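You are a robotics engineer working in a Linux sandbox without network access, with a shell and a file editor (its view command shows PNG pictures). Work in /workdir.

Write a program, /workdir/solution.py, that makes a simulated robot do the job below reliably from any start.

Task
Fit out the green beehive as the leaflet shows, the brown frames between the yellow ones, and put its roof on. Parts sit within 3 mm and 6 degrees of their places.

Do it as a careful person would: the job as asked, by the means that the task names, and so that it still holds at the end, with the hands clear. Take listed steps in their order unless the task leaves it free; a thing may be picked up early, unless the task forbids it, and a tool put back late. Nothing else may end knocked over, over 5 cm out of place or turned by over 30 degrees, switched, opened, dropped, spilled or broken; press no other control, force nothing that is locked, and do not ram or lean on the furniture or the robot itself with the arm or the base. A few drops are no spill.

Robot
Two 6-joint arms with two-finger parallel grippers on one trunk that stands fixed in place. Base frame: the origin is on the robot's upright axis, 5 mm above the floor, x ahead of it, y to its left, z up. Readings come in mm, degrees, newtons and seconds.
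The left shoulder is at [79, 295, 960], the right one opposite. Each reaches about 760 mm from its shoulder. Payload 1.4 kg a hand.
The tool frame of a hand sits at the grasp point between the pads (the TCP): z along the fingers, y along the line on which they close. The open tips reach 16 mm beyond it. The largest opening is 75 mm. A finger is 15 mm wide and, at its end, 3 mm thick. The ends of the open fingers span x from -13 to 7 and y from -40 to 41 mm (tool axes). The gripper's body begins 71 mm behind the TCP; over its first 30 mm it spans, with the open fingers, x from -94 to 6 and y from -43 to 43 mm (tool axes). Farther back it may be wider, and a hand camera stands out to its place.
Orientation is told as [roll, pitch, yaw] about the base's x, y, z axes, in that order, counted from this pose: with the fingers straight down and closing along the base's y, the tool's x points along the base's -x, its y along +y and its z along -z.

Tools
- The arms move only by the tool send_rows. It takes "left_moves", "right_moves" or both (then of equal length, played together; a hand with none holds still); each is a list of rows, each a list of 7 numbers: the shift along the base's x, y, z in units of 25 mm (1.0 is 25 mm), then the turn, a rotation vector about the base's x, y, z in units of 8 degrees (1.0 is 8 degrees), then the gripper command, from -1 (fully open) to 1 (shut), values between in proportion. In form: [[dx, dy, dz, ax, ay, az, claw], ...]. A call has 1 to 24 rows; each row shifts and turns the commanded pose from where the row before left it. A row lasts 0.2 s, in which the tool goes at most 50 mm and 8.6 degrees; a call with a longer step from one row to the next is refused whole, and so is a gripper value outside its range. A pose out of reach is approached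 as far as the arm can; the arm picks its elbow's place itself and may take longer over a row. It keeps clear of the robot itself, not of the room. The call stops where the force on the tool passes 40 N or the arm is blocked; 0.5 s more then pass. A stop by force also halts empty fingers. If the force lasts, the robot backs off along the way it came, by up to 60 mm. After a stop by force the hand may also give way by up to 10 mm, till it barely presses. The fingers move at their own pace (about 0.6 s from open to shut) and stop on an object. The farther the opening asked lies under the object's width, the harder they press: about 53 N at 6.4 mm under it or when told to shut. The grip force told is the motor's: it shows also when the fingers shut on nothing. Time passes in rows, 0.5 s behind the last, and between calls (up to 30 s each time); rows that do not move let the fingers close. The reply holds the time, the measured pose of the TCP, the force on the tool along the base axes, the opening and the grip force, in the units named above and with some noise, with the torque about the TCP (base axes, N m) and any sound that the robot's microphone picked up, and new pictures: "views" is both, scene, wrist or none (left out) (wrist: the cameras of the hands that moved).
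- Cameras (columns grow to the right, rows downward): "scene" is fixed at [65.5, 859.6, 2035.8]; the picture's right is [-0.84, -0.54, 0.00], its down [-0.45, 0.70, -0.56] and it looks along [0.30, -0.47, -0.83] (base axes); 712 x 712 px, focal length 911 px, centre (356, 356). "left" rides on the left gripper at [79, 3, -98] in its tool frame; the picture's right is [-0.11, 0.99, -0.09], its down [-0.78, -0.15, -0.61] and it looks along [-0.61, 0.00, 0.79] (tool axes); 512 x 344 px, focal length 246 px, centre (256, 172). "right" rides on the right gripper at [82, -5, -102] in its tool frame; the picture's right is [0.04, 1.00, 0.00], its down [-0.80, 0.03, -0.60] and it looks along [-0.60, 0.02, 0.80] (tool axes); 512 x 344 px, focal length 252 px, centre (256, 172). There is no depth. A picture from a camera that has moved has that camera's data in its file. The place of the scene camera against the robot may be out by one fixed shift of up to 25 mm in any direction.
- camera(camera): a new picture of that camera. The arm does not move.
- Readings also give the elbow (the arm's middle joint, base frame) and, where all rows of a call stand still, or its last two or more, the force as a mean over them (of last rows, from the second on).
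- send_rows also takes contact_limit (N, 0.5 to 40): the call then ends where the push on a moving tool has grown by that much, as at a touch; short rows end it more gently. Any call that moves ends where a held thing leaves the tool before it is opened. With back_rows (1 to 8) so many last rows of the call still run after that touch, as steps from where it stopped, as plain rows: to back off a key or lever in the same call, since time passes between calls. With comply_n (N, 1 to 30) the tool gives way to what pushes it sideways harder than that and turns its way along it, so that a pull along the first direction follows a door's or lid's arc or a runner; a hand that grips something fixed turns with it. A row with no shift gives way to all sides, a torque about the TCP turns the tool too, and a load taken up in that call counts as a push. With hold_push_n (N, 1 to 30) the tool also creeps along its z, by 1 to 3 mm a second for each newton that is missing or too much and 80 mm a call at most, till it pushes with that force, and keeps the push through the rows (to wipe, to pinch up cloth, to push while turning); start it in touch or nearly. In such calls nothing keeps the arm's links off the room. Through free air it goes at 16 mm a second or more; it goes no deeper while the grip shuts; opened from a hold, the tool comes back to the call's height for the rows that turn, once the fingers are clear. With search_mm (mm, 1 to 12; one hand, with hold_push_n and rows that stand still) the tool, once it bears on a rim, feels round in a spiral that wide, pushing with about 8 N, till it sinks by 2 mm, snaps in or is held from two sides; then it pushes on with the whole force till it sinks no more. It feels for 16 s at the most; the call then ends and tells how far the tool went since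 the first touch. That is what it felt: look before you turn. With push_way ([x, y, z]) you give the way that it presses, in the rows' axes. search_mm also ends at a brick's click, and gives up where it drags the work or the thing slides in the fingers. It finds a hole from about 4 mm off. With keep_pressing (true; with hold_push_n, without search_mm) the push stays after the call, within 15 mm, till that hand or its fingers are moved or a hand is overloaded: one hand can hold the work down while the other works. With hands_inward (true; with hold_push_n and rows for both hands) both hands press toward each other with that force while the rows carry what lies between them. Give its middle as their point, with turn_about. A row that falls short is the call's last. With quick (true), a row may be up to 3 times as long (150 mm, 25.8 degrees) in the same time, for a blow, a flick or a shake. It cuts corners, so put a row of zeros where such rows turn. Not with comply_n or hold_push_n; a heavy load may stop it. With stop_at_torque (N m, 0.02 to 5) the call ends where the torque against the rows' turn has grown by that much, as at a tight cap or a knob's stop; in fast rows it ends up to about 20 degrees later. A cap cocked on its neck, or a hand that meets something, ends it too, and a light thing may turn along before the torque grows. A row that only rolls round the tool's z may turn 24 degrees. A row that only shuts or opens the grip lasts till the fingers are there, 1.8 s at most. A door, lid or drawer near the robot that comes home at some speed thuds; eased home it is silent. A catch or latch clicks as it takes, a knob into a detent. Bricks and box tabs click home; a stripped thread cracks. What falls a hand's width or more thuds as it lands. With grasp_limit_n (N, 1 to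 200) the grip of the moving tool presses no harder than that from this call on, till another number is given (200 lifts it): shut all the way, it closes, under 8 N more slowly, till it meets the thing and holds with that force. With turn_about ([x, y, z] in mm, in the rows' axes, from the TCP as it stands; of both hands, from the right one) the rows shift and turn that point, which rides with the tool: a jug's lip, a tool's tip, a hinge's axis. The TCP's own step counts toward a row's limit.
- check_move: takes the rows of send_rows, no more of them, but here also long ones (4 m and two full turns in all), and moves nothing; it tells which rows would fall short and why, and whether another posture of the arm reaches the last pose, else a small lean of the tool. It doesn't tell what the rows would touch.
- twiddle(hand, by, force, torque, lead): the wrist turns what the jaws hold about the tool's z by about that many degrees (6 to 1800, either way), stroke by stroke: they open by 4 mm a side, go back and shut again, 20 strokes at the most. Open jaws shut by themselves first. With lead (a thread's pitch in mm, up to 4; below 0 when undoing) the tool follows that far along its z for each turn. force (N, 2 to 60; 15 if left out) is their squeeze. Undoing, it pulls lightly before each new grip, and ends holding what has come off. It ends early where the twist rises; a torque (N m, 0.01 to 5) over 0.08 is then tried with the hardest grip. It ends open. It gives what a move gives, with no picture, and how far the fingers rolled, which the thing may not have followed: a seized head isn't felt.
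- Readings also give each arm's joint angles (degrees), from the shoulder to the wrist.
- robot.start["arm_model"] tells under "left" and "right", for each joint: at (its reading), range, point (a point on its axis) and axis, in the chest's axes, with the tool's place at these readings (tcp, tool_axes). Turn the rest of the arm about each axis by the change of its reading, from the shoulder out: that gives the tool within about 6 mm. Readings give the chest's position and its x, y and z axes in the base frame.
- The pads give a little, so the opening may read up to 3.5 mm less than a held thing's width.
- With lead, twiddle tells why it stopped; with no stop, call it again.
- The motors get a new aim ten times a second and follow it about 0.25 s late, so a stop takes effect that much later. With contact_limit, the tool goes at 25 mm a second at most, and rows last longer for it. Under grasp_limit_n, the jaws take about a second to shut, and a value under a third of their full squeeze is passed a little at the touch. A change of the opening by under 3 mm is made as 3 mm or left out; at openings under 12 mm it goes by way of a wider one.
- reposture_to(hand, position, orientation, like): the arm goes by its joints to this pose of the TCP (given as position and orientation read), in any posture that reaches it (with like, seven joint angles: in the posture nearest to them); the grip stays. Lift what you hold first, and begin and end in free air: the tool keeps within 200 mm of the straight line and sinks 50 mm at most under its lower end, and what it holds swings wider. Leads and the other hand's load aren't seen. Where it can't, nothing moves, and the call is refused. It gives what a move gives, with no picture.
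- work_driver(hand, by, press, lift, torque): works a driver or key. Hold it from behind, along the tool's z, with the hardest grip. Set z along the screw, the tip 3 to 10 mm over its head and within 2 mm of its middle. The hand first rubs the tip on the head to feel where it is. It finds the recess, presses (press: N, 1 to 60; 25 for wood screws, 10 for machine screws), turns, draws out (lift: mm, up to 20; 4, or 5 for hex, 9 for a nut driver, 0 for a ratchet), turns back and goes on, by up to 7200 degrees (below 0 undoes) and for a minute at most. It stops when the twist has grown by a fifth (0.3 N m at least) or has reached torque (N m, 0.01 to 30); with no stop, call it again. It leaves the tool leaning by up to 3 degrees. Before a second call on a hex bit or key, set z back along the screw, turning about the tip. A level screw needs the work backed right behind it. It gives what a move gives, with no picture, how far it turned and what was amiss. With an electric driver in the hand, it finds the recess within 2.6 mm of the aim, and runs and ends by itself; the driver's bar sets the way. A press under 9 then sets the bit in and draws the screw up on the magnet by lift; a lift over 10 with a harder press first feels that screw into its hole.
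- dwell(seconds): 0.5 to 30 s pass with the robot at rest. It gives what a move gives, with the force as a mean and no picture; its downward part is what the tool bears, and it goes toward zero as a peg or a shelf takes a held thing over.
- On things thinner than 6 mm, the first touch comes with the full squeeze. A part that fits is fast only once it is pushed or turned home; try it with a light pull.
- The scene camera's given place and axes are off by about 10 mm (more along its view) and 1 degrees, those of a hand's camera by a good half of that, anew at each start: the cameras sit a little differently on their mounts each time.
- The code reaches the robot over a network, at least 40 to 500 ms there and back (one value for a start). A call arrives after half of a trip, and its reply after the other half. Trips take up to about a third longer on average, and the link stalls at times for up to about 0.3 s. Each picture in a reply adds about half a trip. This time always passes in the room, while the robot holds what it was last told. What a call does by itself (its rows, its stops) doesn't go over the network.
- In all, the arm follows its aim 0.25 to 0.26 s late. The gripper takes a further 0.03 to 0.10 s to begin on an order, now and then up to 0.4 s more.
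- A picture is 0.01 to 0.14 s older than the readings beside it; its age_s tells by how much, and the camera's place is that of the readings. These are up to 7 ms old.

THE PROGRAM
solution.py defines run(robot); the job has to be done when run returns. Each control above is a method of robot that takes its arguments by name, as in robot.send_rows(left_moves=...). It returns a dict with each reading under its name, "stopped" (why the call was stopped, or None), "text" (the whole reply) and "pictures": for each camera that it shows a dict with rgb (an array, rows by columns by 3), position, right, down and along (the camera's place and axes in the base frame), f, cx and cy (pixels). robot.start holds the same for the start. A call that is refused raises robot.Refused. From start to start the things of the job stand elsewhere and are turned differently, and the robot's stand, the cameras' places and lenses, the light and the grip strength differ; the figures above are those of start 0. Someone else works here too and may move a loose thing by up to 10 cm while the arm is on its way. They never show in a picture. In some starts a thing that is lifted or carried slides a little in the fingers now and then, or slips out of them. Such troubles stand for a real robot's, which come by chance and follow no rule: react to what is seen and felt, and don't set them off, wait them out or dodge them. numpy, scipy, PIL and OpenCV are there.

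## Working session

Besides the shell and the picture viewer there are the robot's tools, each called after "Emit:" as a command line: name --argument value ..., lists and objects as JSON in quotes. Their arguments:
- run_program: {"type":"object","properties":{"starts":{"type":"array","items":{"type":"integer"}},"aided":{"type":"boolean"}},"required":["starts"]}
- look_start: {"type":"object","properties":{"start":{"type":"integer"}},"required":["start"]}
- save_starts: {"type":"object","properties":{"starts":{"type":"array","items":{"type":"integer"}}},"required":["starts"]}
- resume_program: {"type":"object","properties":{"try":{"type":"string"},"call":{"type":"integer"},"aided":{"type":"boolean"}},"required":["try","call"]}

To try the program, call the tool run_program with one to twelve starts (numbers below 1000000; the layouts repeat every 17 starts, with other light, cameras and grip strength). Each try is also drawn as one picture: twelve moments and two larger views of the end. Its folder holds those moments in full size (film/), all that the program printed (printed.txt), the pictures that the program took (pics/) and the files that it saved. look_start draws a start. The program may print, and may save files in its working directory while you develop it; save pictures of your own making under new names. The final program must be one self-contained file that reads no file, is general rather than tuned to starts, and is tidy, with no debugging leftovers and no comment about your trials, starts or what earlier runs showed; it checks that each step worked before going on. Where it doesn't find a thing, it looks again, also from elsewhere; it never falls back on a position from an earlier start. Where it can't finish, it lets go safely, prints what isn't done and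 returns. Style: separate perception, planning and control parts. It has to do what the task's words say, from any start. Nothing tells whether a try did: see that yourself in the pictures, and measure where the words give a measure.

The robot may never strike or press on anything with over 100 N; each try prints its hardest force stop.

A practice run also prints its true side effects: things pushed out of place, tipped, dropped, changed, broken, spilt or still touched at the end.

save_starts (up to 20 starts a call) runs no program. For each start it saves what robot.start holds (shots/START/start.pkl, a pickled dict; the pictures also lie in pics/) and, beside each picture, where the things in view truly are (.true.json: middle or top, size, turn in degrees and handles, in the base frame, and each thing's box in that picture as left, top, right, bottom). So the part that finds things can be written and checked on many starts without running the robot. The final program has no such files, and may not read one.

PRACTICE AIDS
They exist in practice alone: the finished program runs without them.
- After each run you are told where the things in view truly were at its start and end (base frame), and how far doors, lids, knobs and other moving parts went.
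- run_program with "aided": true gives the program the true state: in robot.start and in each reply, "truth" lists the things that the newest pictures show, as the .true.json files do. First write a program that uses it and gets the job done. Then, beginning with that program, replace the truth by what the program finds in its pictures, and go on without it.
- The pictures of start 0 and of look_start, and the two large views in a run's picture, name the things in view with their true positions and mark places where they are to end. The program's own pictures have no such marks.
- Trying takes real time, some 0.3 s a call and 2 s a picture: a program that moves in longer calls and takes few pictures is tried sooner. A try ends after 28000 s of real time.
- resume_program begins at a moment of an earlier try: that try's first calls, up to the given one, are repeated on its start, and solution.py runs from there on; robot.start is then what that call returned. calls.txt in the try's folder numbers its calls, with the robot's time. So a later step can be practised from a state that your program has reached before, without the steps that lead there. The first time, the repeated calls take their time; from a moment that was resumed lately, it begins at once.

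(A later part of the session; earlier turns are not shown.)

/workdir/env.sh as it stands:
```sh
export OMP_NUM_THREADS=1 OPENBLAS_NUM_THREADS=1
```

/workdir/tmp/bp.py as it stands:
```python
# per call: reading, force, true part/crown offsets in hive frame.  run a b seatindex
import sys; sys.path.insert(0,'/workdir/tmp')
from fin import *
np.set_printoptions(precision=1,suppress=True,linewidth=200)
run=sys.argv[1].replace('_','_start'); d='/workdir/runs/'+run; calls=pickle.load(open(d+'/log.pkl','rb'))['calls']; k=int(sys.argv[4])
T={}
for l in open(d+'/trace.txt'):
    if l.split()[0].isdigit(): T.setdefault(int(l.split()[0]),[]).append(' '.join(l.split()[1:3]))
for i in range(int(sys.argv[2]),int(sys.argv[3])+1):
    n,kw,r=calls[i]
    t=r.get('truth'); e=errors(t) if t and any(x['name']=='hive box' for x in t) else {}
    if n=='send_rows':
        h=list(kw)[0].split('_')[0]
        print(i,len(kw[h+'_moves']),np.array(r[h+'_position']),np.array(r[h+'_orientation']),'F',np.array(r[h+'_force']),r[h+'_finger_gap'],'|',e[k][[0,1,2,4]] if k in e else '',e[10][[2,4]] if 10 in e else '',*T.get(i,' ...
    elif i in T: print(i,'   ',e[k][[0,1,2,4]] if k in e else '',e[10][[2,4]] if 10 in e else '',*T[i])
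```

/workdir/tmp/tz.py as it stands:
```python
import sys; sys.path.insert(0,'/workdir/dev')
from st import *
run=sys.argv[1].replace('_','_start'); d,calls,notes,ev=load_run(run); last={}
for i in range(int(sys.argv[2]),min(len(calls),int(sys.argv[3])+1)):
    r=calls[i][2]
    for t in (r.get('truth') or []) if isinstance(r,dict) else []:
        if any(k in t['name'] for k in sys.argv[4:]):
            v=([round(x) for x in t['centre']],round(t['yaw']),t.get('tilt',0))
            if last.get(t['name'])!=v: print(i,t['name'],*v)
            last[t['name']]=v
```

```bash
cd /workdir; . ./env.sh; python tmp/fin.py '024_*'; tmp/ev 024_117 | tail -30; tmp/t 024_105 40 200 150 | grep -v -E "nudge|lined" | head -40
```

```text
024_start102 1094:{} worst (np.float64(1.7), 'vent slide')
024_start103 737:{'entra1': [1, -3, -1, 0, 2]} 858:{} 1040:{} worst (np.float64(2.3), 'vent slide')
024_start105 1073:{} worst (np.float64(1.6), 'float')
024_start111 915:{} worst (np.float64(2.2), 'feeder')
024_start112 1045:{} worst (np.float64(2.6), 'vent slide')
024_start113 1205:{} worst (np.float64(2.4), 'vent slide')
024_start114 1016:{} worst (np.float64(2.3), 'float')
024_start115 949:{} worst (np.float64(2.5), 'vent slide')
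024_start116 820:{'cell 12': [2, 2, 1, 0, 3]} 885:{'cell 12': [2, 2, 1, 0, 3]} worst (np.float64(3.0), 'cell plug')
024_start117 348:{'feede3': [-168, -607, 116, -86, 55], 'float4': [-240, -112, -49, 37, 0], 'exclu5': [200, 198, -7, 42, 0], 'crown10': [381, 62, -126, -10, 0], 'feed 11': [86, -142, -124, 0, 0], 'cell 12': [302, -49, -124, 0, 0], 'roof13': [-322, -107, -122, -72, 0]} worst (np.float64(640.7), 'feeder')
024_start118 1001:{} worst (np.float64(1.9), 'roof')
024_start119 1035:{} worst (np.float64(1.8), 'feed bung')
45 MOVE ('landing board', 'l8 w9 [0.0 -19.6 14.8]', 1.4, 'seat')
96 SEATED landing board [-0.3 -0.5 0.1 -0.2 0.0 -0.9]
96 MOVE ('entrance slide', 'l40 w12 [0.0 -13.0 48.1]', 3.0, 'seat')
145 SEATED entrance slide [-0.2 0.0 -0.0 -0.1 -0.0 0.0]
145 MOVE ('vent slide', 'l44 w12 [0.0 -13.0 48.1]', 2.3, 'seat')
188 SEATED vent slide [0.3 0.2 0.0 0.0 0.0 -0.2]
188 MOVE ('feeder', 'l48 w43 [-0.0 -38.9 27.8]', 14.8, 'table')
222 MOVE ('feeder', 'l40 w2 [-20.5 0.0 66.6]', 1.1, 'seat')
227 shifted? feeder 2 False [0. 0. 0.]
227 SETBACK the feeder is not where it was
237 sought feeder 0.03/258 False [ 411. -202. 39.]
249 sought feeder 0.06/511 False [ 411. -202. 39.]
297 SETBACK the feeder is lost
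306 sought feeder 0.03/239 False [ 411. -202. 39.]
316 sought feeder 0.08/372 False [ 411. -202. 39.]
347 sought feeder scoured True [ 140. -216. 57.]
347 SETBACK no way to bring the feeder to its place
347 SETBACK no way to bring the feeder to its place
347 SETBACK no way to bring the feeder to its place
347 SETBACK no way to bring the feeder to its place
347 SETBACK no way to bring the feeder to its place
347 SETBACK no way to bring the feeder to its place
45 survey []
45 MOVE ('hive', 'l36 w16 [-5.0 -61.6 121.3]', 1.3, 'haul')
57 before grasp [-0.3 -0.7 0.2 -0.1 0.1 -0.3] gap 38.0 hive:78/279
65 hauled [-2.6 4.1 -0. -0. -0. 0.6]
65 MOVE ('cell plug', 'l-4 w30 [0.0 0.0 20.9]', 0.2, 'haul')
76 before grasp [-0.4 0.4 0.2 0.0 -0.1 0.1] gap 52.8 cell :77/47
82 hauled [ 0.9 -0.7 0. 0. 0. 0.1]
82 MOVE ('landing board', 'l-0 w10 [0.0 -21.1 15.9]', 0.1, 'seat')
92 before grasp [-0.4 0.4 0.3 -0.2 0.1 0.2] gap 32.0 landi:80/102
95 lifted [-0.5 -0.3 0.4 0.3 -0.4 -0.0] gap 8.9 landi:81/94
99 shifted? cell plug 2 True [ 2. 4. -0.]
99 lookout [ 15. 11. 103. 50. 35. 77.]
105 caught [3.2 12.8 35.4] [1.1 0.3 -0.4] max 35.9 hive:80/401,83/302 landi:82/94,78/24
106 SETBACK the landing board catches on something
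106 MOVE ('landing board', 'l-0 w10 [-0.5 -20.7 16.2]', 1.1, 'seat')
112 shifted? cell plug 2 True [17. 14. 0.]
112 lookout [12. 31. 73. 73. 37. 49.]
118 caught [-0.7 16.1 43.8] [-0.2 1.2 0.1] max 43.9 hive:80/383,83/268 landi:81/88,71/16
119 SETBACK the landing board catches on something
119 MOVE ('landing board', 'l5 w10 [-0.8 -20.6 16.3]', 4.2, 'seat')
125 shifted? cell plug 2 False [0. 0. 0.]
125 lookout [18. 28. 77. 66. 32. 41.]
131 shifted? cell plug 3 False [0. 0. 0.]
135 shifted? cell plug 3 False [0. 0. 0.]
135 hover 32.1 aim [0. 2.4] [-0.3 0.5 36.8] [-0.1 0.1 -0.0] max 36.9 hive:80/358,82/306 landi:81/60,72/18 cell :20/58,-
138 stroke [0.7 2.9 28.4] [2.3 0.0 0.2] max 29.0 hive:78/347,82/306 landi:81/61,65/16 cell :19/56,-
139 lowered [0.7 0.1 26.8] [0.3 0.1 -0.1] max 26.9 hive:78/347,82/306 landi:81/61,65/16 cell :19/56,-
142 coaxed 0 [0.9 -0.0 16.9] [-0.2 -0.2 -0.1] max 16.9 hive:78/273,82/300 landi:78/46,65/13 cell :22/60,-
145 home 0 [0.6 -0.3 0.2] [-1.0 -0.5 -0.3] max 0.6 hive:77/235,82/294 landi:66/16,54/7 cell :25/60,-
150 examine 0.77/43 0.76/40
150 SEATED landing board [0.8 -0.1 0.1 -0.4 -0.2 -0.5] hive:78/250,82/310 cell :22/49,28/8
150 MOVE ('entrance slide', 'l32 w24 [0.0 -9.9 52.7]', 14.8, 'r124 w4 [0.0 0.0 8.9]')
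169 before grasp [5.7 -1.3 3.3 0.1 1.2 -0.0] gap 36.0 holde:74/22 entra:63/38
172 lifted [5.5 -0.3 3.7 0.2 -0.3 -0.4] gap 23.1 entra:83/65
192 before grasp [-0.0 0.2 -0.3 0.4 0.4 -0.1] gap 25.7 entra:72/48
197 MOVE ('entrance slide', 'r124 w4 [-0.2 0.1 9.0]', 7.1, 'l44 w13 [0.0 -13.9 51.8]')
```

```bash
cd /workdir; . ./env.sh; tmp/t 024_113 105 330 150 | grep -v -E "nudge|lined|hover" | head -50; grep -h coaxed runs/024_*/trace.txt | wc -l
```

```text
106 hauled [-3.5 0.4 -0. 0. -0. 0.3]
106 MOVE ('landing board', 'r4 w10 [0.0 -22.3 16.9]', 0.3, 'seat')
117 before grasp [-0.1 0.2 0.5 0.1 -0.1 0.1] gap 21.7 landi:67/111
120 lifted [-0.0 0.1 0.3 -0.3 -0.2 -0.2] gap 9.5 landi:66/92
123 lookout [ 3. 19. 81. 80. -40. -97.]
135 stroke [0.3 3.1 30.2] [2.1 -0.1 -0.2] max 30.7 hive:83/357,76/207 landi:66/88,68/21
136 lowered [-0.1 0.2 29.4] [0.1 -0.3 -0.0] max 29.4 hive:83/357,76/207 landi:66/88,68/21
140 shifted? crown board 3 False [0. 0. 0.]
140 coaxed 0 [0.6 0.1 28.6] [-1.9 -0.3 -1.2] max 29.7 hive:79/350,79/181 landi:71/85,67/24 crown:-,6/24
144 shifted? crown board 3 False [0. 0. 0.]
144 coaxed 1 [1.2 -1.1 23.1] [-1.1 1.7 -0.0] max 23.3 hive:68/331,79/183 landi:66/79,67/16 crown:-,7/26
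148 shifted? crown board 3 False [0. 0. 0.]
148 home 0 [0.8 0.0 10.8] [-2.9 0.3 0.1] max 11.5 hive:80/276,78/167 landi:64/67,60/18 crown:-,13/38
151 home 0 [0.8 -0.6 5.5] [-2.1 0.7 -0.4] max 6.2 hive:81/275,77/161 landi:61/44,55/14 crown:-,13/40
154 home 0 [0.9 -0.5 2.8] [-2.0 0.6 -0.7] max 3.6 hive:82/256,76/159 landi:59/40,52/12 crown:-,14/43
155 SETBACK the landing board does not go home
155 MOVE ('landing board', 'r-1 w10 [-1.5 -22.6 17.6]', 1.0, 'seat')
160 lookout [ -5. 40. 62. 82. -39. -30.]
172 stroke [0.1 3.3 30.1] [2.8 -0.8 -0.1] max 30.7 hive:83/356,81/122 landi:64/89,65/18 crown:-,23/35
173 lowered [-0.3 -0.1 29.1] [-0.2 -0.1 -0.2] max 29.2 hive:83/356,81/122 landi:64/89,65/18 crown:-,23/35
176 coaxed 0 [0.5 0.5 29.1] [-1.6 -1.1 -0.5] max 29.7 hive:77/357,81/121 landi:64/90,65/15 crown:-,23/45
179 coaxed 1 [0.6 -0.3 24.4] [-0.8 -0.2 0.1] max 24.6 hive:83/303,81/122 landi:60/81,71/14 crown:-,23/47
182 home 0 [-0.2 0.1 5.2] [-1.8 -0.3 -0.3] max 5.8 hive:82/266,80/108 landi:58/39,64/9 crown:-,26/58
185 home 0 [-0.2 0.1 2.5] [-1.3 -0.1 -1.0] max 3.4 hive:80/255,79/108 landi:59/38,64/8 crown:-,24/58
188 home 0 [0.0 0.3 2.4] [-1.1 -0.2 -0.5] max 2.9 hive:80/251,79/108 landi:56/37,67/9 crown:-,32/58
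189 SETBACK the landing board does not go home
189 MOVE ('landing board', 'r-2 w10 [-0.0 -22.5 17.3]', 4.0, 'seat')
193 lookout [ -6. -4. 114. 50. -36. -59.]
206 stroke [-0.1 3.5 30.3] [2.8 -0.4 -0.3] max 31.1 hive:82/363,80/157 landi:65/88,74/16 crown:-,34/36
207 lowered [-0.2 -0.1 27.9] [0.4 0.2 -0.1] max 28.1 hive:82/363,80/157 landi:65/88,74/16 crown:-,34/36
210 coaxed 0 [-0.2 0.2 18.8] [-0.1 0.1 -0.8] max 19.4 hive:82/288,78/141 landi:65/74,66/12 crown:-,29/39
213 home 0 [0.0 0.6 4.8] [-1.7 -0.4 -0.0] max 5.1 hive:81/254,77/127 landi:58/38,55/9 crown:-,25/47
216 home 0 [0.1 0.5 1.0] [-1.1 -0.2 -0.8] max 1.8 hive:80/246,81/127 landi:57/36,61/6 crown:-,42/48
221 examine 0.67/50 0.66/50
221 SEATED landing board [-0.1 -0.8 0.1 -0.4 0.1 -0.9] hive:81/192,77/174 crown:-,27/50
221 MOVE ('entrance slide', 'r60 w42 [0.0 0.0 53.7]', 11.4, 'l56 w14 [0.0 -14.7 54.8]')
235 before grasp [-0.1 -0.2 0.6 -0.1 -0.0 0.2] gap 53.6 holde:76/165 entra:82/51
238 lifted [-0.1 -0.1 0.2 -0.5 0.2 0.1] gap 41.4 entra:82/61
259 before grasp [1.1 -0.3 4.6 1.0 -0.7 -0.3] gap 35.7 entra:73/57
265 shifted? feed bung 2 True [-0. 1. -0.]
265 MOVE ('entrance slide', 'l56 w15 [-0.1 -18.2 58.1]', 1.6, 'seat')
273 lookout [23. 45. 45. 82. 24. 46.]
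286 stroke [-0.1 -0.8 36.3] [-0.5 -0.3 0.9] max 36.6 hive:74/663,84/522 entra:81/58,78/31
289 home 0 [-0.0 -0.2 -0.2] [0.2 0.1 -0.3] max -0.1 hive:71/709,83/524 landi:37/100,52/29 entra:71/35,74/16
294 examine 0.78/64 0.78/66
294 SEATED entrance slide [-0.1 -0.0 -0.1 0.3 0.1 -0.0] hive:74/588,83/528
294 MOVE ('vent slide', 'r60 w42 [0.0 0.0 53.7]', 12.8, 'l64 w14 [0.0 -14.7 54.8]')
306 shifted? hive 2 False [0. 0. 0.]
308 before grasp [1.3 -0.4 1.2 0.5 -0.0 -0.1] gap 58.5 holde:77/162 vent :71/51
311 lifted [3.4 -0.1 1.8 -0.2 0.6 -0.6] gap 41.4 vent :65/71
28
```

```bash
cd /workdir; . ./env.sh; tmp/t 024_117 188 228 150; python tmp/tz.py 024_117 195 240 'syrup feeder'; python tmp/bp.py 024_117 200 227 3 | cut -c1-90; python dev/st.py 1 024_117:200 024_117:208 024_117:216 024_117:222 024_117:226 024_117:233
```

```text
188 examine 0.78/36 0.78/36
188 SEATED vent slide [0.3 0.2 0.0 0.0 0.0 -0.2] hive:84/570,82/621
188 MOVE ('feeder', 'l48 w43 [-0.0 -38.9 27.8]', 14.8, 'table')
207 before grasp [-4.1 1.8 -0.1 -0.4 -0.9 0.7] gap 58.9 feede:82/149
210 lifted [-3.5 0.0 0.3 -0.9 -2.7 0.7] gap 44.1 feede:81/71
222 MOVE ('feeder', 'l40 w2 [-20.5 0.0 66.6]', 1.1, 'seat')
227 shifted? feeder 2 False [0. 0. 0.]
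227 SETBACK the feeder is not where it was
195 syrup feeder [694, 21, 769] -141 0
208 syrup feeder [693, 20, 770] -140 0
209 syrup feeder [695, 19, 811] -140 1
212 syrup feeder [580, -108, 947] -133 4
213 syrup feeder [434, -220, 910] -120 2
214 syrup feeder [434, -220, 909] -120 2
216 syrup feeder [408, -202, 800] -119 2
218 syrup feeder [409, -203, 770] -120 0
220 syrup feeder [409, -203, 769] -119 0
223 syrup feeder [409, -203, 770] -120 0
225 syrup feeder [448, -201, 800] -119 8
228 syrup feeder [549, 189, 932] -90 23
229 syrup feeder [239, 484, 929] -48 43
230 syrup feeder [239, 483, 929] -48 43
238 syrup feeder [239, 483, 929] -48 44
240 syrup feeder [464, 237, 926] -166 47
200 2 [662.2  59.  786.7] [ -3.5 -48.7 -46.8] F [ 1.   0.9 -0.7] 58.9 | [-255.7   30.8  -4
201 6 [665.5  53.4 764.9] [ -3.8 -48.7 -46.8] F [-1.8  0.5  1.1] 58.9 | [-255.7   30.8  -4
203 2 [662.8  55.2 764.4] [ -4.1 -47.9 -46.8] F [ 1.8  0.  -1.1] 58.9 | [-255.7   30.8  -4
204 2 [668.   53.6 768. ] [ -3.4 -49.2 -46.9] F [ 4.8 -1.4 -0.7] 58.9 | [-255.7   30.8  -4
205 2 [665.1  54.3 766.3] [ -4.1 -48.5 -46.4] F [ 1.5 -1.3  0.1] 58.9 | [-255.7   30.8  -4
206 2 [666.8  54.6 766.7] [ -3.5 -48.8 -47. ] F [ 4.  -0.6 -1.8] 58.9 | [-255.7   30.8  -4
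207 2 [661.4  55.9 762.1] [ -5.  -47.6 -45.6] F [-0.4 -0.2 -0.4] 58.9 | [-255.7   30.8  -4
208 5 [661.2  56.  762. ] [ -5.  -47.5 -45.6] F [ 0.6 -0.4  0.2] 44.1 | [-254.3   31.   -4
209 8 [663.4  55.7 804.5] [ -4.6 -48.1 -45.9] F [ 1.  -0.3 -1.2] 44.1 | [-255.2   33.    -
210     [-255.2   33.    -4.2    1. ] [-125.7    0. ] lifted [-3.5
212 13 [543.6 -74.9 946. ] [ -6.  -43.5 -37.6] F [ 6.5 -2.9 -0.1] 44.1 | [-87.   65.3 131.
213 12 [ 393.  -195.1  906.6] [ -7.1 -46.  -23.2] F [-0.3 -0.4 -0.1] 44.1 | [97.  66.8 94.
216 9 [ 364.  -180.6  798.8] [ -5.8 -45.8 -24.3] F [ 0.2 -2.1 -0.8] 44.1 | [107.   36.8 -1
218 7 [ 363.6 -182.   765.5] [ -5.8 -47.2 -24.6] F [-0.4  0.3  0.2] 44.1 | [106.8  38.2 -4
219 2 [ 364.4 -181.8  765.8] [ -5.9 -47.2 -24.5] F [-0.4  0.6 -0.4] 44.1 | [106.8  38.2 -4
220 5 [ 364.6 -181.6  765.7] [ -5.9 -47.2 -24.5] F [-0.8  0.7 -0.2] 66.1 | [106.8  38.2 -4
221 8 [ 355.4 -175.3  808.6] [ -5.9 -47.4 -24.6] F [ 0.6 -1.7 -1.2] 66.1 | [106.8  38.2 -4
222     [106.8  38.2 -46.2   0. ] [-125.7    0. ] MOVE ('feeder',
223 5 [ 355.8 -174.7  807.8] [ -5.8 -47.3 -24.6] F [ 0.4 -1.4 -0.7] 43.5 | [106.8  38.2 -4
225 15 [ 400.  -174.9  845.9] [ -2.6 -39.5 -25.5] F [-1.4  3.3  0.2] 43.5 | [ 75.8  60.3 -
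227     [ 75.8  60.3 -15.2   8. ] [-125.7    0. ] shifted? feeder SETBACK the
```

View /workdir/tmp/a.png

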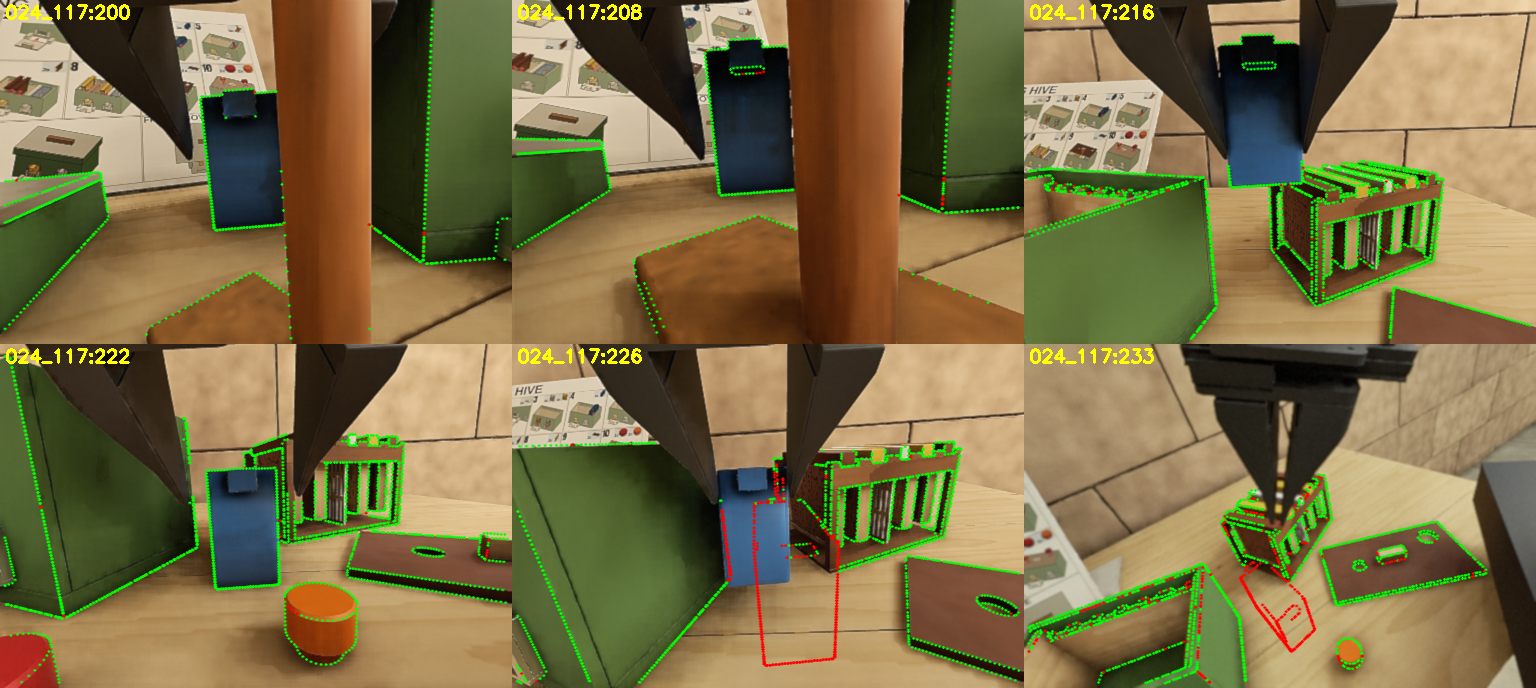

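```bash
cd /workdir; ls; wc -l src/*.py; cat src/h_job.py
```

```text
bak
build.py
dev
env.sh
pics
runs
shots
solution.py
src
start0
tmp
   206 src/a_geometry.py
   222 src/b_shapes.py
   347 src/c_belief.py
   812 src/d_vision.py
   676 src/e_planning.py
   422 src/g_control.py
   417 src/h_job.py
  3102 total


# ======================================================================================================
# The job
# ======================================================================================================

# Postures of the left arm; those of the right arm are their mirror images.
REST = np.array([45, 0, 100, 78, 0, 0]) * DEG
SURVEY = np.array([(38, 10, 90, 78, 0, 10), (8, 10, 90, 78, 0, -6), (-24, 10, 90, 84, 0, 0), (-42, 26, 66, 80, 6, 0),
                   (-14, 38, 52, 70, -8, -8), (-12, 38, 50, 80, -10, 70), (14, 38, 52, 70, 8, 8),
                   (24, 38, 50, 80, 12, -70), (-14, 38, 50, 80, 12, -60)]) * DEG


def mirrored(joints, arm):
    side = SIDES[arm.hand]
    return joints * (side, 1, 1, 1, side, side)


def trace(*args):
    pass


class Job:
    """Goes through the leaflet's steps."""

    ATTEMPTS = 8

    def __init__(self, robot):
        self.world = world = World()
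        self.hands = {arm: Hand(robot, world, arm) for arm in world.arms.values()}
        self.eyes, self.planner = Eyes(robot, world), Planner(world)
        self.seated, self.attempts = {}, dict.fromkeys(SEATS, 0)
        self.obscure = set()  # things that the cameras make out neither well where they should be, nor elsewhere
        self.false_alarms = Counter()  # how often in this step a thing was missed, and then found where it had been

    def run(self):
        self.survey()
        self.planner.first_poses = {thing: thing.pose for thing in self.world.known() if thing.parent is None}
        order = self.planner.order()
        while seats := [seat for seat in order if seat not in self.seated]:
            if self.attempts[seats[0]] == self.ATTEMPTS:
                print('Not done:', ', '.join(seat.part for seat in seats))
                break
            self.attempt(seats[0])
        self.clear_hands()

    def attempt(self, seat):
        self.attempts[seat] += 1
        try:
            self.take_stock(seat)
            self.fit(seat)
            self.false_alarms.clear()
        except Setback as setback:
            print(f'Setback: {setback}.')
            trace('SETBACK', setback)
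        for arm, hand in self.hands.items():
            part = self.world.held_by(arm)
            if part and hand.gap < 1.2:
                hand.servo.bear(0)
                self.world.let_fall(part)
                part.misses += 1
        with suppress(Setback):
            if next((each.covers for each in SEATS if each not in self.seated), True):
                self.inspect()
            self.review()

    def clear_hands(self):
        for arm in sorted(self.hands, key=lambda arm: not self.world.held_by(arm)) * 3:
            with suppress(Setback):
                self.free_hand(arm)
        for arm in list(self.hands) * 2:
            with suppress(Setback):
                self.park(arm)

    # ---- looking

    def survey(self):
        inventory, pictures = Inventory(self.eyes), []
        for arm, hand in self.hands.items():
            with suppress(Setback):
                hand.swing([mirrored(REST, arm)])
        for round_number, least_share in enumerate((FAIR, 0.58, 0.53)):
            shots = [shot for hand in self.hands.values() for shot in self.tour(hand, again=round_number > 0)]
            pictures += [self.eyes.develop(shot) for shot in shots + [self.eyes.shoot('scene')]]
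            inventory.complete(pictures, least_share)
            trace('survey', list(inventory.missing()))
            if not any(inventory.missing()):
                return

    def tour(self, hand, again):
        """Pictures from high above the table. The first ones, with open fingers, tell how the camera sits."""
        arm, shots = hand.arm, []
        changes = again * self.planner.random.uniform(-1, 1, SURVEY.shape) * (12, 0, 0, 6, 8, 35) * DEG
        for joints in mirrored(SURVEY + changes, arm):
            with suppress(Setback):
                hand.swing([joints])
                shots.append(self.eyes.shoot(arm.hand))
                if len(shots) == 4 and not again:
                    arm.camera_mount = find_camera_mount(shots, arm.camera_mount)
                    hand.set_gap(4)
        with suppress(Setback):
            hand.swing([mirrored(REST, arm)])
        return shots

    def candidates(self, seat):
        parts = [part for part in self.world.named(seat.part) if part not in self.seated.values()]
        return [part for part in parts if part.parent in self.hands] or parts

    def is_amiss(self, thing, times=1):
        return thing.misses >= times and thing not in self.obscure and self.false_alarms[thing] < 3

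    def take_stock(self, seat):
        """Finds out what has become of the things that a step needs."""
        for arm in self.hands:
            if self.world.held_by(arm) not in self.candidates(seat):
                self.free_hand(arm)
        for part in [self.world[seat.host]] + self.candidates(seat):
            if not part.known:
                raise Setback(f'the {part.name} was not found')
            for thing in reversed(part.stack):
                if self.is_amiss(thing) and not self.seek(thing):
                    if thing is part and thing.parent not in self.hands and thing not in self.seated.values():
                        raise Setback(f'the {thing.name} is lost')
                    self.obscure.add(thing)

    def inspect(self):
        """Looks the hive over from several sides, before a part covers those in it and at the end."""
        spot = carry(self.world['hive'].pose, np.array([[0, FRONT / 2, RIM]]))[0]
        for part in self.eyes.doubtful(self.seated.values(), self.views(self.arms_for(spot)[0], spot)):
            part.misses = 2

    def review(self):
        """Looks closely at the fitted parts that seem out of place. Those that are have to be fitted again."""
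        if any(part and not HANDLING[part.name].stands for part in map(self.world.held_by, self.hands)):
            return
        for seat, part in list(self.seated.items()):
            if self.is_amiss(part, 2) or not seat.holds(part, self.world):
                if not self.seek(part):
                    print(f'The {part.name} cannot be made out in its place, nor elsewhere.')
                    self.obscure.add(part)
                trace('seated', part, seat, self.world)
                if not seat.holds(part, self.world):
                    print(f'Setback: the {part.name} does not sit right.')
                    trace('SETBACK', f'the {part.name} does not sit right')
                    del self.seated[seat]

    def arms_for(self, spot):
        return sorted(self.hands, key=lambda arm: (bool(self.world.held_by(arm)), length(spot - arm.foot.pose[:3, 3])))

    def views(self, arm, spot, alone=True, height=370):
        pictures = []
        if alone:
            self.park(self.world.other(arm))
        for joints in self.planner.viewpoints(arm, spot, height):
            with suppress(Setback):
                self.travel(arm, joints)
                pictures.append(self.eyes.picture(arm.hand))
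        return pictures

    def seek(self, thing):
        """Looks from several sides for a thing that may not be where it was. Returns whether it was found."""
        seat = next((seat for seat, part in self.seated.items() if part is thing), None)
        held, pictures, place = thing.parent in self.hands, [], thing.middle
        for arm in [arm for arm in self.arms_for(place) if arm is not thing.parent]:
            pictures += self.views(arm, place, alone=not held)
            support = self.eyes.examine(thing, pictures, seat)
            found = not support.under(FAIR) if seat else \
                support.share > FAIR and (held or self.world.could_rest(thing, thing.pose))
            reach = 60 * len(pictures) + 20 if support.share < POOR + 0.05 else 40
            if not found and held:
                found = self.eyes.search_hand(thing, pictures)
            elif not found and (found := self.eyes.search(thing, pictures, reach)):
                self.peer_at(thing, pictures)
            trace('sought', thing.name, f'{support.share:.2f}/{support.expected:.0f}', found, thing.middle.round())
            if found:
                thing.misses = 0
                self.false_alarms[thing] += length(thing.middle - place) < 10
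                return True
        if seat and support.share > POOR:
            self.obscure.add(thing)
            return True
        return not held and support.share < POOR and self.scour(thing, place, pictures)

    def scour(self, thing, place, pictures):
        """Looks all round a place for a thing that may have rolled behind something."""
        for spot in place + 170 * turned(2, np.arange(0, 360, 60) * DEG)[:, :3, 0]:
            pictures = pictures + self.views(self.arms_for(spot)[0], spot)
            if self.eyes.search_round(thing, pictures, spot, 150):
                trace('sought', thing.name, 'scoured', True, thing.middle.round())
                self.peer_at(thing, pictures)
                return True
        return False

    def peer_at(self, thing, pictures):
        """From afar it is hard to tell on which side a small thing lies."""
        spot = thing.middle
        if thing.shape.radius < 70:
            nearer = self.views(self.arms_for(spot)[0], spot, height=spot[2] + 170)
            self.eyes.search_round(thing, nearer + pictures, spot, 30)
            trace('sought', thing.name, 'peered', len(nearer), thing.middle.round(), thing.pose[2, :3].round(1))

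    def confirm(self, arms, *things):
        """Looks with the arms' cameras and makes sure that the things are about where they were."""
        places = {each: each.middle for thing in things for each in thing.stack}
        self.eyes.look(arms, list(places))
        for thing in things:
            if self.is_amiss(thing) or length(thing.middle - places[thing]) > 20:
                raise Setback(f'the {thing.name} is not where it was')

    # ---- moving

    def way(self, arm, joints):
        load = self.world.held_by(arm)
        room = Room(self.world, arm, arm.posture.gap, load and (load, load.local_pose), in_transit=True)
        for margin in (24, 15, 8) * bool(np.isfinite(joints).all()):
            corners = PathFinder(room, arm.posture.joints, joints, self.planner.random, margin).find()
            if corners:
                return corners
        raise Setback(f'no free way for the {arm.hand} arm')

    def travel(self, arm, joints):
        self.hands[arm].swing(self.way(arm, joints)[1:])

    def approach(self, arm, tool):
        """Travels to a tool pose, with a stop short of it to see whether the table is still as it was."""
        goal = arm.joints_for(tool)
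        self.eyes.check_table()
        corners = short_of_end(self.way(arm, goal), 110)
        if len(corners) > 1:
            places = {thing: thing.middle for thing in self.world.known() if thing.parent is None}
            self.hands[arm].swing(corners[1:])
            self.eyes.look([arm])
            self.eyes.check_table()
            for thing, place in places.items():
                if length(thing.middle - place) > 20:
                    raise Setback(f'the {thing.name} has been moved')
        self.travel(arm, goal)

    def park(self, arm):
        if length(arm.posture.joints - mirrored(REST, arm)) > 5 * DEG:
            self.travel(arm, mirrored(REST, arm))

    # ---- handling

    def fit(self, seat):
        parts = self.candidates(seat)
        self.keep_hive_in_reach()
        for _ in range(5):
            move = self.planner.next_move(parts, seat) or self.making_room(parts[0], seat)
            if move is None:
                break
            self.carry_out(move)
            if move.seat:
                return
            parts = [move.part] if move.part in parts else parts
        raise Setback(f'no way to bring the {seat.part} to its place')

    def keep_hive_in_reach(self):
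        """Of all parts the roof needs the most reach, and the hive can be hauled only while it is open."""
        hive, roof = self.world['hive'], self.world['roof']
        rating = partial(self.planner.placing_cost, roof, SEATS[-1])
        if roof.known and not any(map(self.world.held_by, self.hands)) and rating() > 4:
            move = self.planner.haul([hive], rating)
            if move:
                self.carry_out(move)

    def making_room(self, part, seat):
        """A Move that hauls something nearer or out of the way, or None."""
        if part.parent in self.hands:
            return self.planner.put_away(part) if HANDLING[part.name].stands else None
        rating, spot = max((partial(self.planner.picking_cost, part), part.middle),
                           (partial(self.planner.placing_cost, part, seat), seat.pose(self.world)[:3, 3]),
                           key=lambda pair: pair[0]())
        things = sorted((thing for thing in self.world.known() if thing.parent is None),
                        key=lambda thing: length(thing.middle - spot) - thing.shape.radius)
        return self.planner.haul(things[:3], rating)

    def carry_out(self, move):
        part, arm = move.part, move.grip.arm
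        trace('move', move)
        try:
            self.park(self.world.other(arm))
            if move.hauled:
                return self.haul(part, move)
            if part.parent is not arm:
                self.pick(part, move)
            deliver = self.insert if move.seat else self.hand_over if move.taker else self.set_down
            return deliver(part, move)
        except Setback:
            self.planner.failures.append(move)
            raise

    def free_hand(self, arm):
        part = self.world.held_by(arm)
        if part:
            self.carry_out(self.planner.put_away(part))

    def take_hold(self, part, grip, rising):
        arm, hand = grip.arm, self.hands[grip.arm]
        gap = self.planner.opening(grip, part)
        pads = PAD_MIDDLE + grid((-8, 8), (-grip.width / 2, grip.width / 2), [0])
        hand.set_gap(gap)
        self.approach(arm, backed_off(part.pose @ grip.tool, 45 if rising else 70, rising))
        self.confirm([arm], part)
        for distance, slack in ((22, (3, 0.2 * (gap - grip.width), 5)), (0, (1.3, 0.8, 1.5))):
            hand.glide(backed_off(part.pose @ grip.tool, distance, rising))
            self.confirm([arm], part)
            tool = backed_off(part.pose @ grip.tool, distance, rising)
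            hand.settle(tool, pads, tool[:3, :3].T / np.c_[slack].T)
        trace('before grasp', part, grip)
        hand.set_gap(0)
        if abs(hand.gap - grip.width + 1) > 4 or hand.gap < 1.2:
            hand.set_gap(gap)
            hand.glide(backed_off(arm.pose, 45, rising))
            raise Setback(f'the {part.name} is not between the fingers')
        # The pads bring the part to their middle and turn it parallel to themselves.
        slid = twist_of(inverse(arm.pose) @ part.pose @ grip.tool) * (1, 0, 1, 0, 1, 0)
        part.put(arm.pose @ moved(slid) @ inverse(grip.tool), (1, 0.5, 1, 1, 1.5, 1), arm, arm.pose)
        hand.servo.bear(HANDLING[part.name].weight, carry(part.local_pose, part.shape.core[None])[0])

    def let_go(self, arm, part, host, rising=1, push=0.0):
        hand = self.hands[arm]
        gap = self.planner.opening(Grip(arm, inverse(part.pose) @ arm.pose, hand.gap), part)
        hand.release(gap, push)
        if part.parent is arm:
            part.put(part.pose, (1, 1, 1.5, 1, 1, 1), host, placed(part.middle))
        hand.glide(backed_off(arm.pose, 45 if rising else 70, rising))

    def pick(self, part, move):
        """Takes hold of a part and lifts it, unless it only needs pushing home."""
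        arm, lift, hosts = move.grip.arm, self.planner.lift(part), part.stack[1:]
        self.take_hold(part, move.grip, 1)
        if not (move.seat and move.seat.has_taken(part, self.world)):
            pull_out(self.hands[arm], part, lift, Z if 'slide' in part.name else None)
        for thing in hosts + [part]:
            thing.stir(1.5)
        self.confirm([arm], part)
        trace('lifted', part, move.grip)

    def haul(self, thing, move):
        arm = move.grip.arm
        self.take_hold(thing, move.grip, 1)
        del self.planner.first_poses[thing]
        try:
            self.hands[arm].tug(move.pose @ inverse(thing.local_pose))
        finally:
            self.let_go(arm, thing, None)
            thing.level(3.5)
        self.confirm([arm], thing)
        trace('hauled', (twist_of(inverse(move.pose) @ thing.pose) / np.repeat((1, DEG), 3)).round(1))

    def bring(self, part, pose):
        self.approach(part.parent, pose @ inverse(part.local_pose))
        part.stir(1)

    def post_lookout(self, move):
        """Brings the idle arm's camera to where it can watch. Returns that arm in a list, or an empty list."""
        idle, joints = self.world.other(move.grip.arm), self.planner.lookout(move)
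        trace('lookout', joints is not None and (joints / DEG).round())
        if joints is not None:
            with suppress(Setback):
                self.hands[idle].set_gap(4)
                self.travel(idle, joints)
                return [idle]
        return []

    def insert(self, part, move):
        world, arm, seat, host = self.world, part.parent, move.seat, self.world[move.seat.host]
        if not seat.has_taken(part, world):
            self.bring(part, placed(seat.exit(world)) @ move.pose)
            self.eyes.look([arm], [part] + host.stack)
        watchers = [arm] + self.post_lookout(move)

        def watch():
            part.stir(0.3)
            for thing in host.stack:
                thing.stir(0.2 if thing.parent else 0.6)
            self.confirm(watchers, part, host.stack[-1])

        insertion = Insertion(self.hands[arm], part, seat, watch)
        try:
            watch()
            insertion.run()
        except Setback:
            # Pulling a tight part out again would lift its host.
            if not (seat.tight and seat.has_taken(part, world)):
                insertion.withdraw()
                raise
        self.let_go(arm, part, host, push=2.5 if seat.tight else 1.2 * seat.way_out[2])
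        host.stack[-1].stir(0.6)
        part.misses = 2 * self.eyes.examine(part, [self.eyes.picture(each.hand) for each in watchers], seat).under(FAIR)
        trace('seated', part, seat, world)
        self.seated[seat] = part
        self.obscure.discard(part)

    def set_down(self, part, move):
        arm = part.parent
        self.bring(part, placed(Planner.SET_DOWN) @ move.pose)
        self.eyes.look([arm], [part])
        self.hands[arm].glide(placed(-2.5 * Z) @ move.pose @ inverse(part.local_pose), free=False)
        self.let_go(arm, part, None)
        if np.allclose(move.pose[2], UPRIGHT[0, 2]):
            part.level(1.5)
        self.confirm([arm], part)

    def hand_over(self, part, move):
        giver = part.parent
        self.bring(part, move.pose)
        self.confirm([giver], part)
        self.take_hold(part, move.taker, 0)
        self.let_go(giver, part, None, 0)
        part.stir(1.5)
        self.confirm([move.taker.arm], part)


def run(robot):
    Job(robot).run()
```

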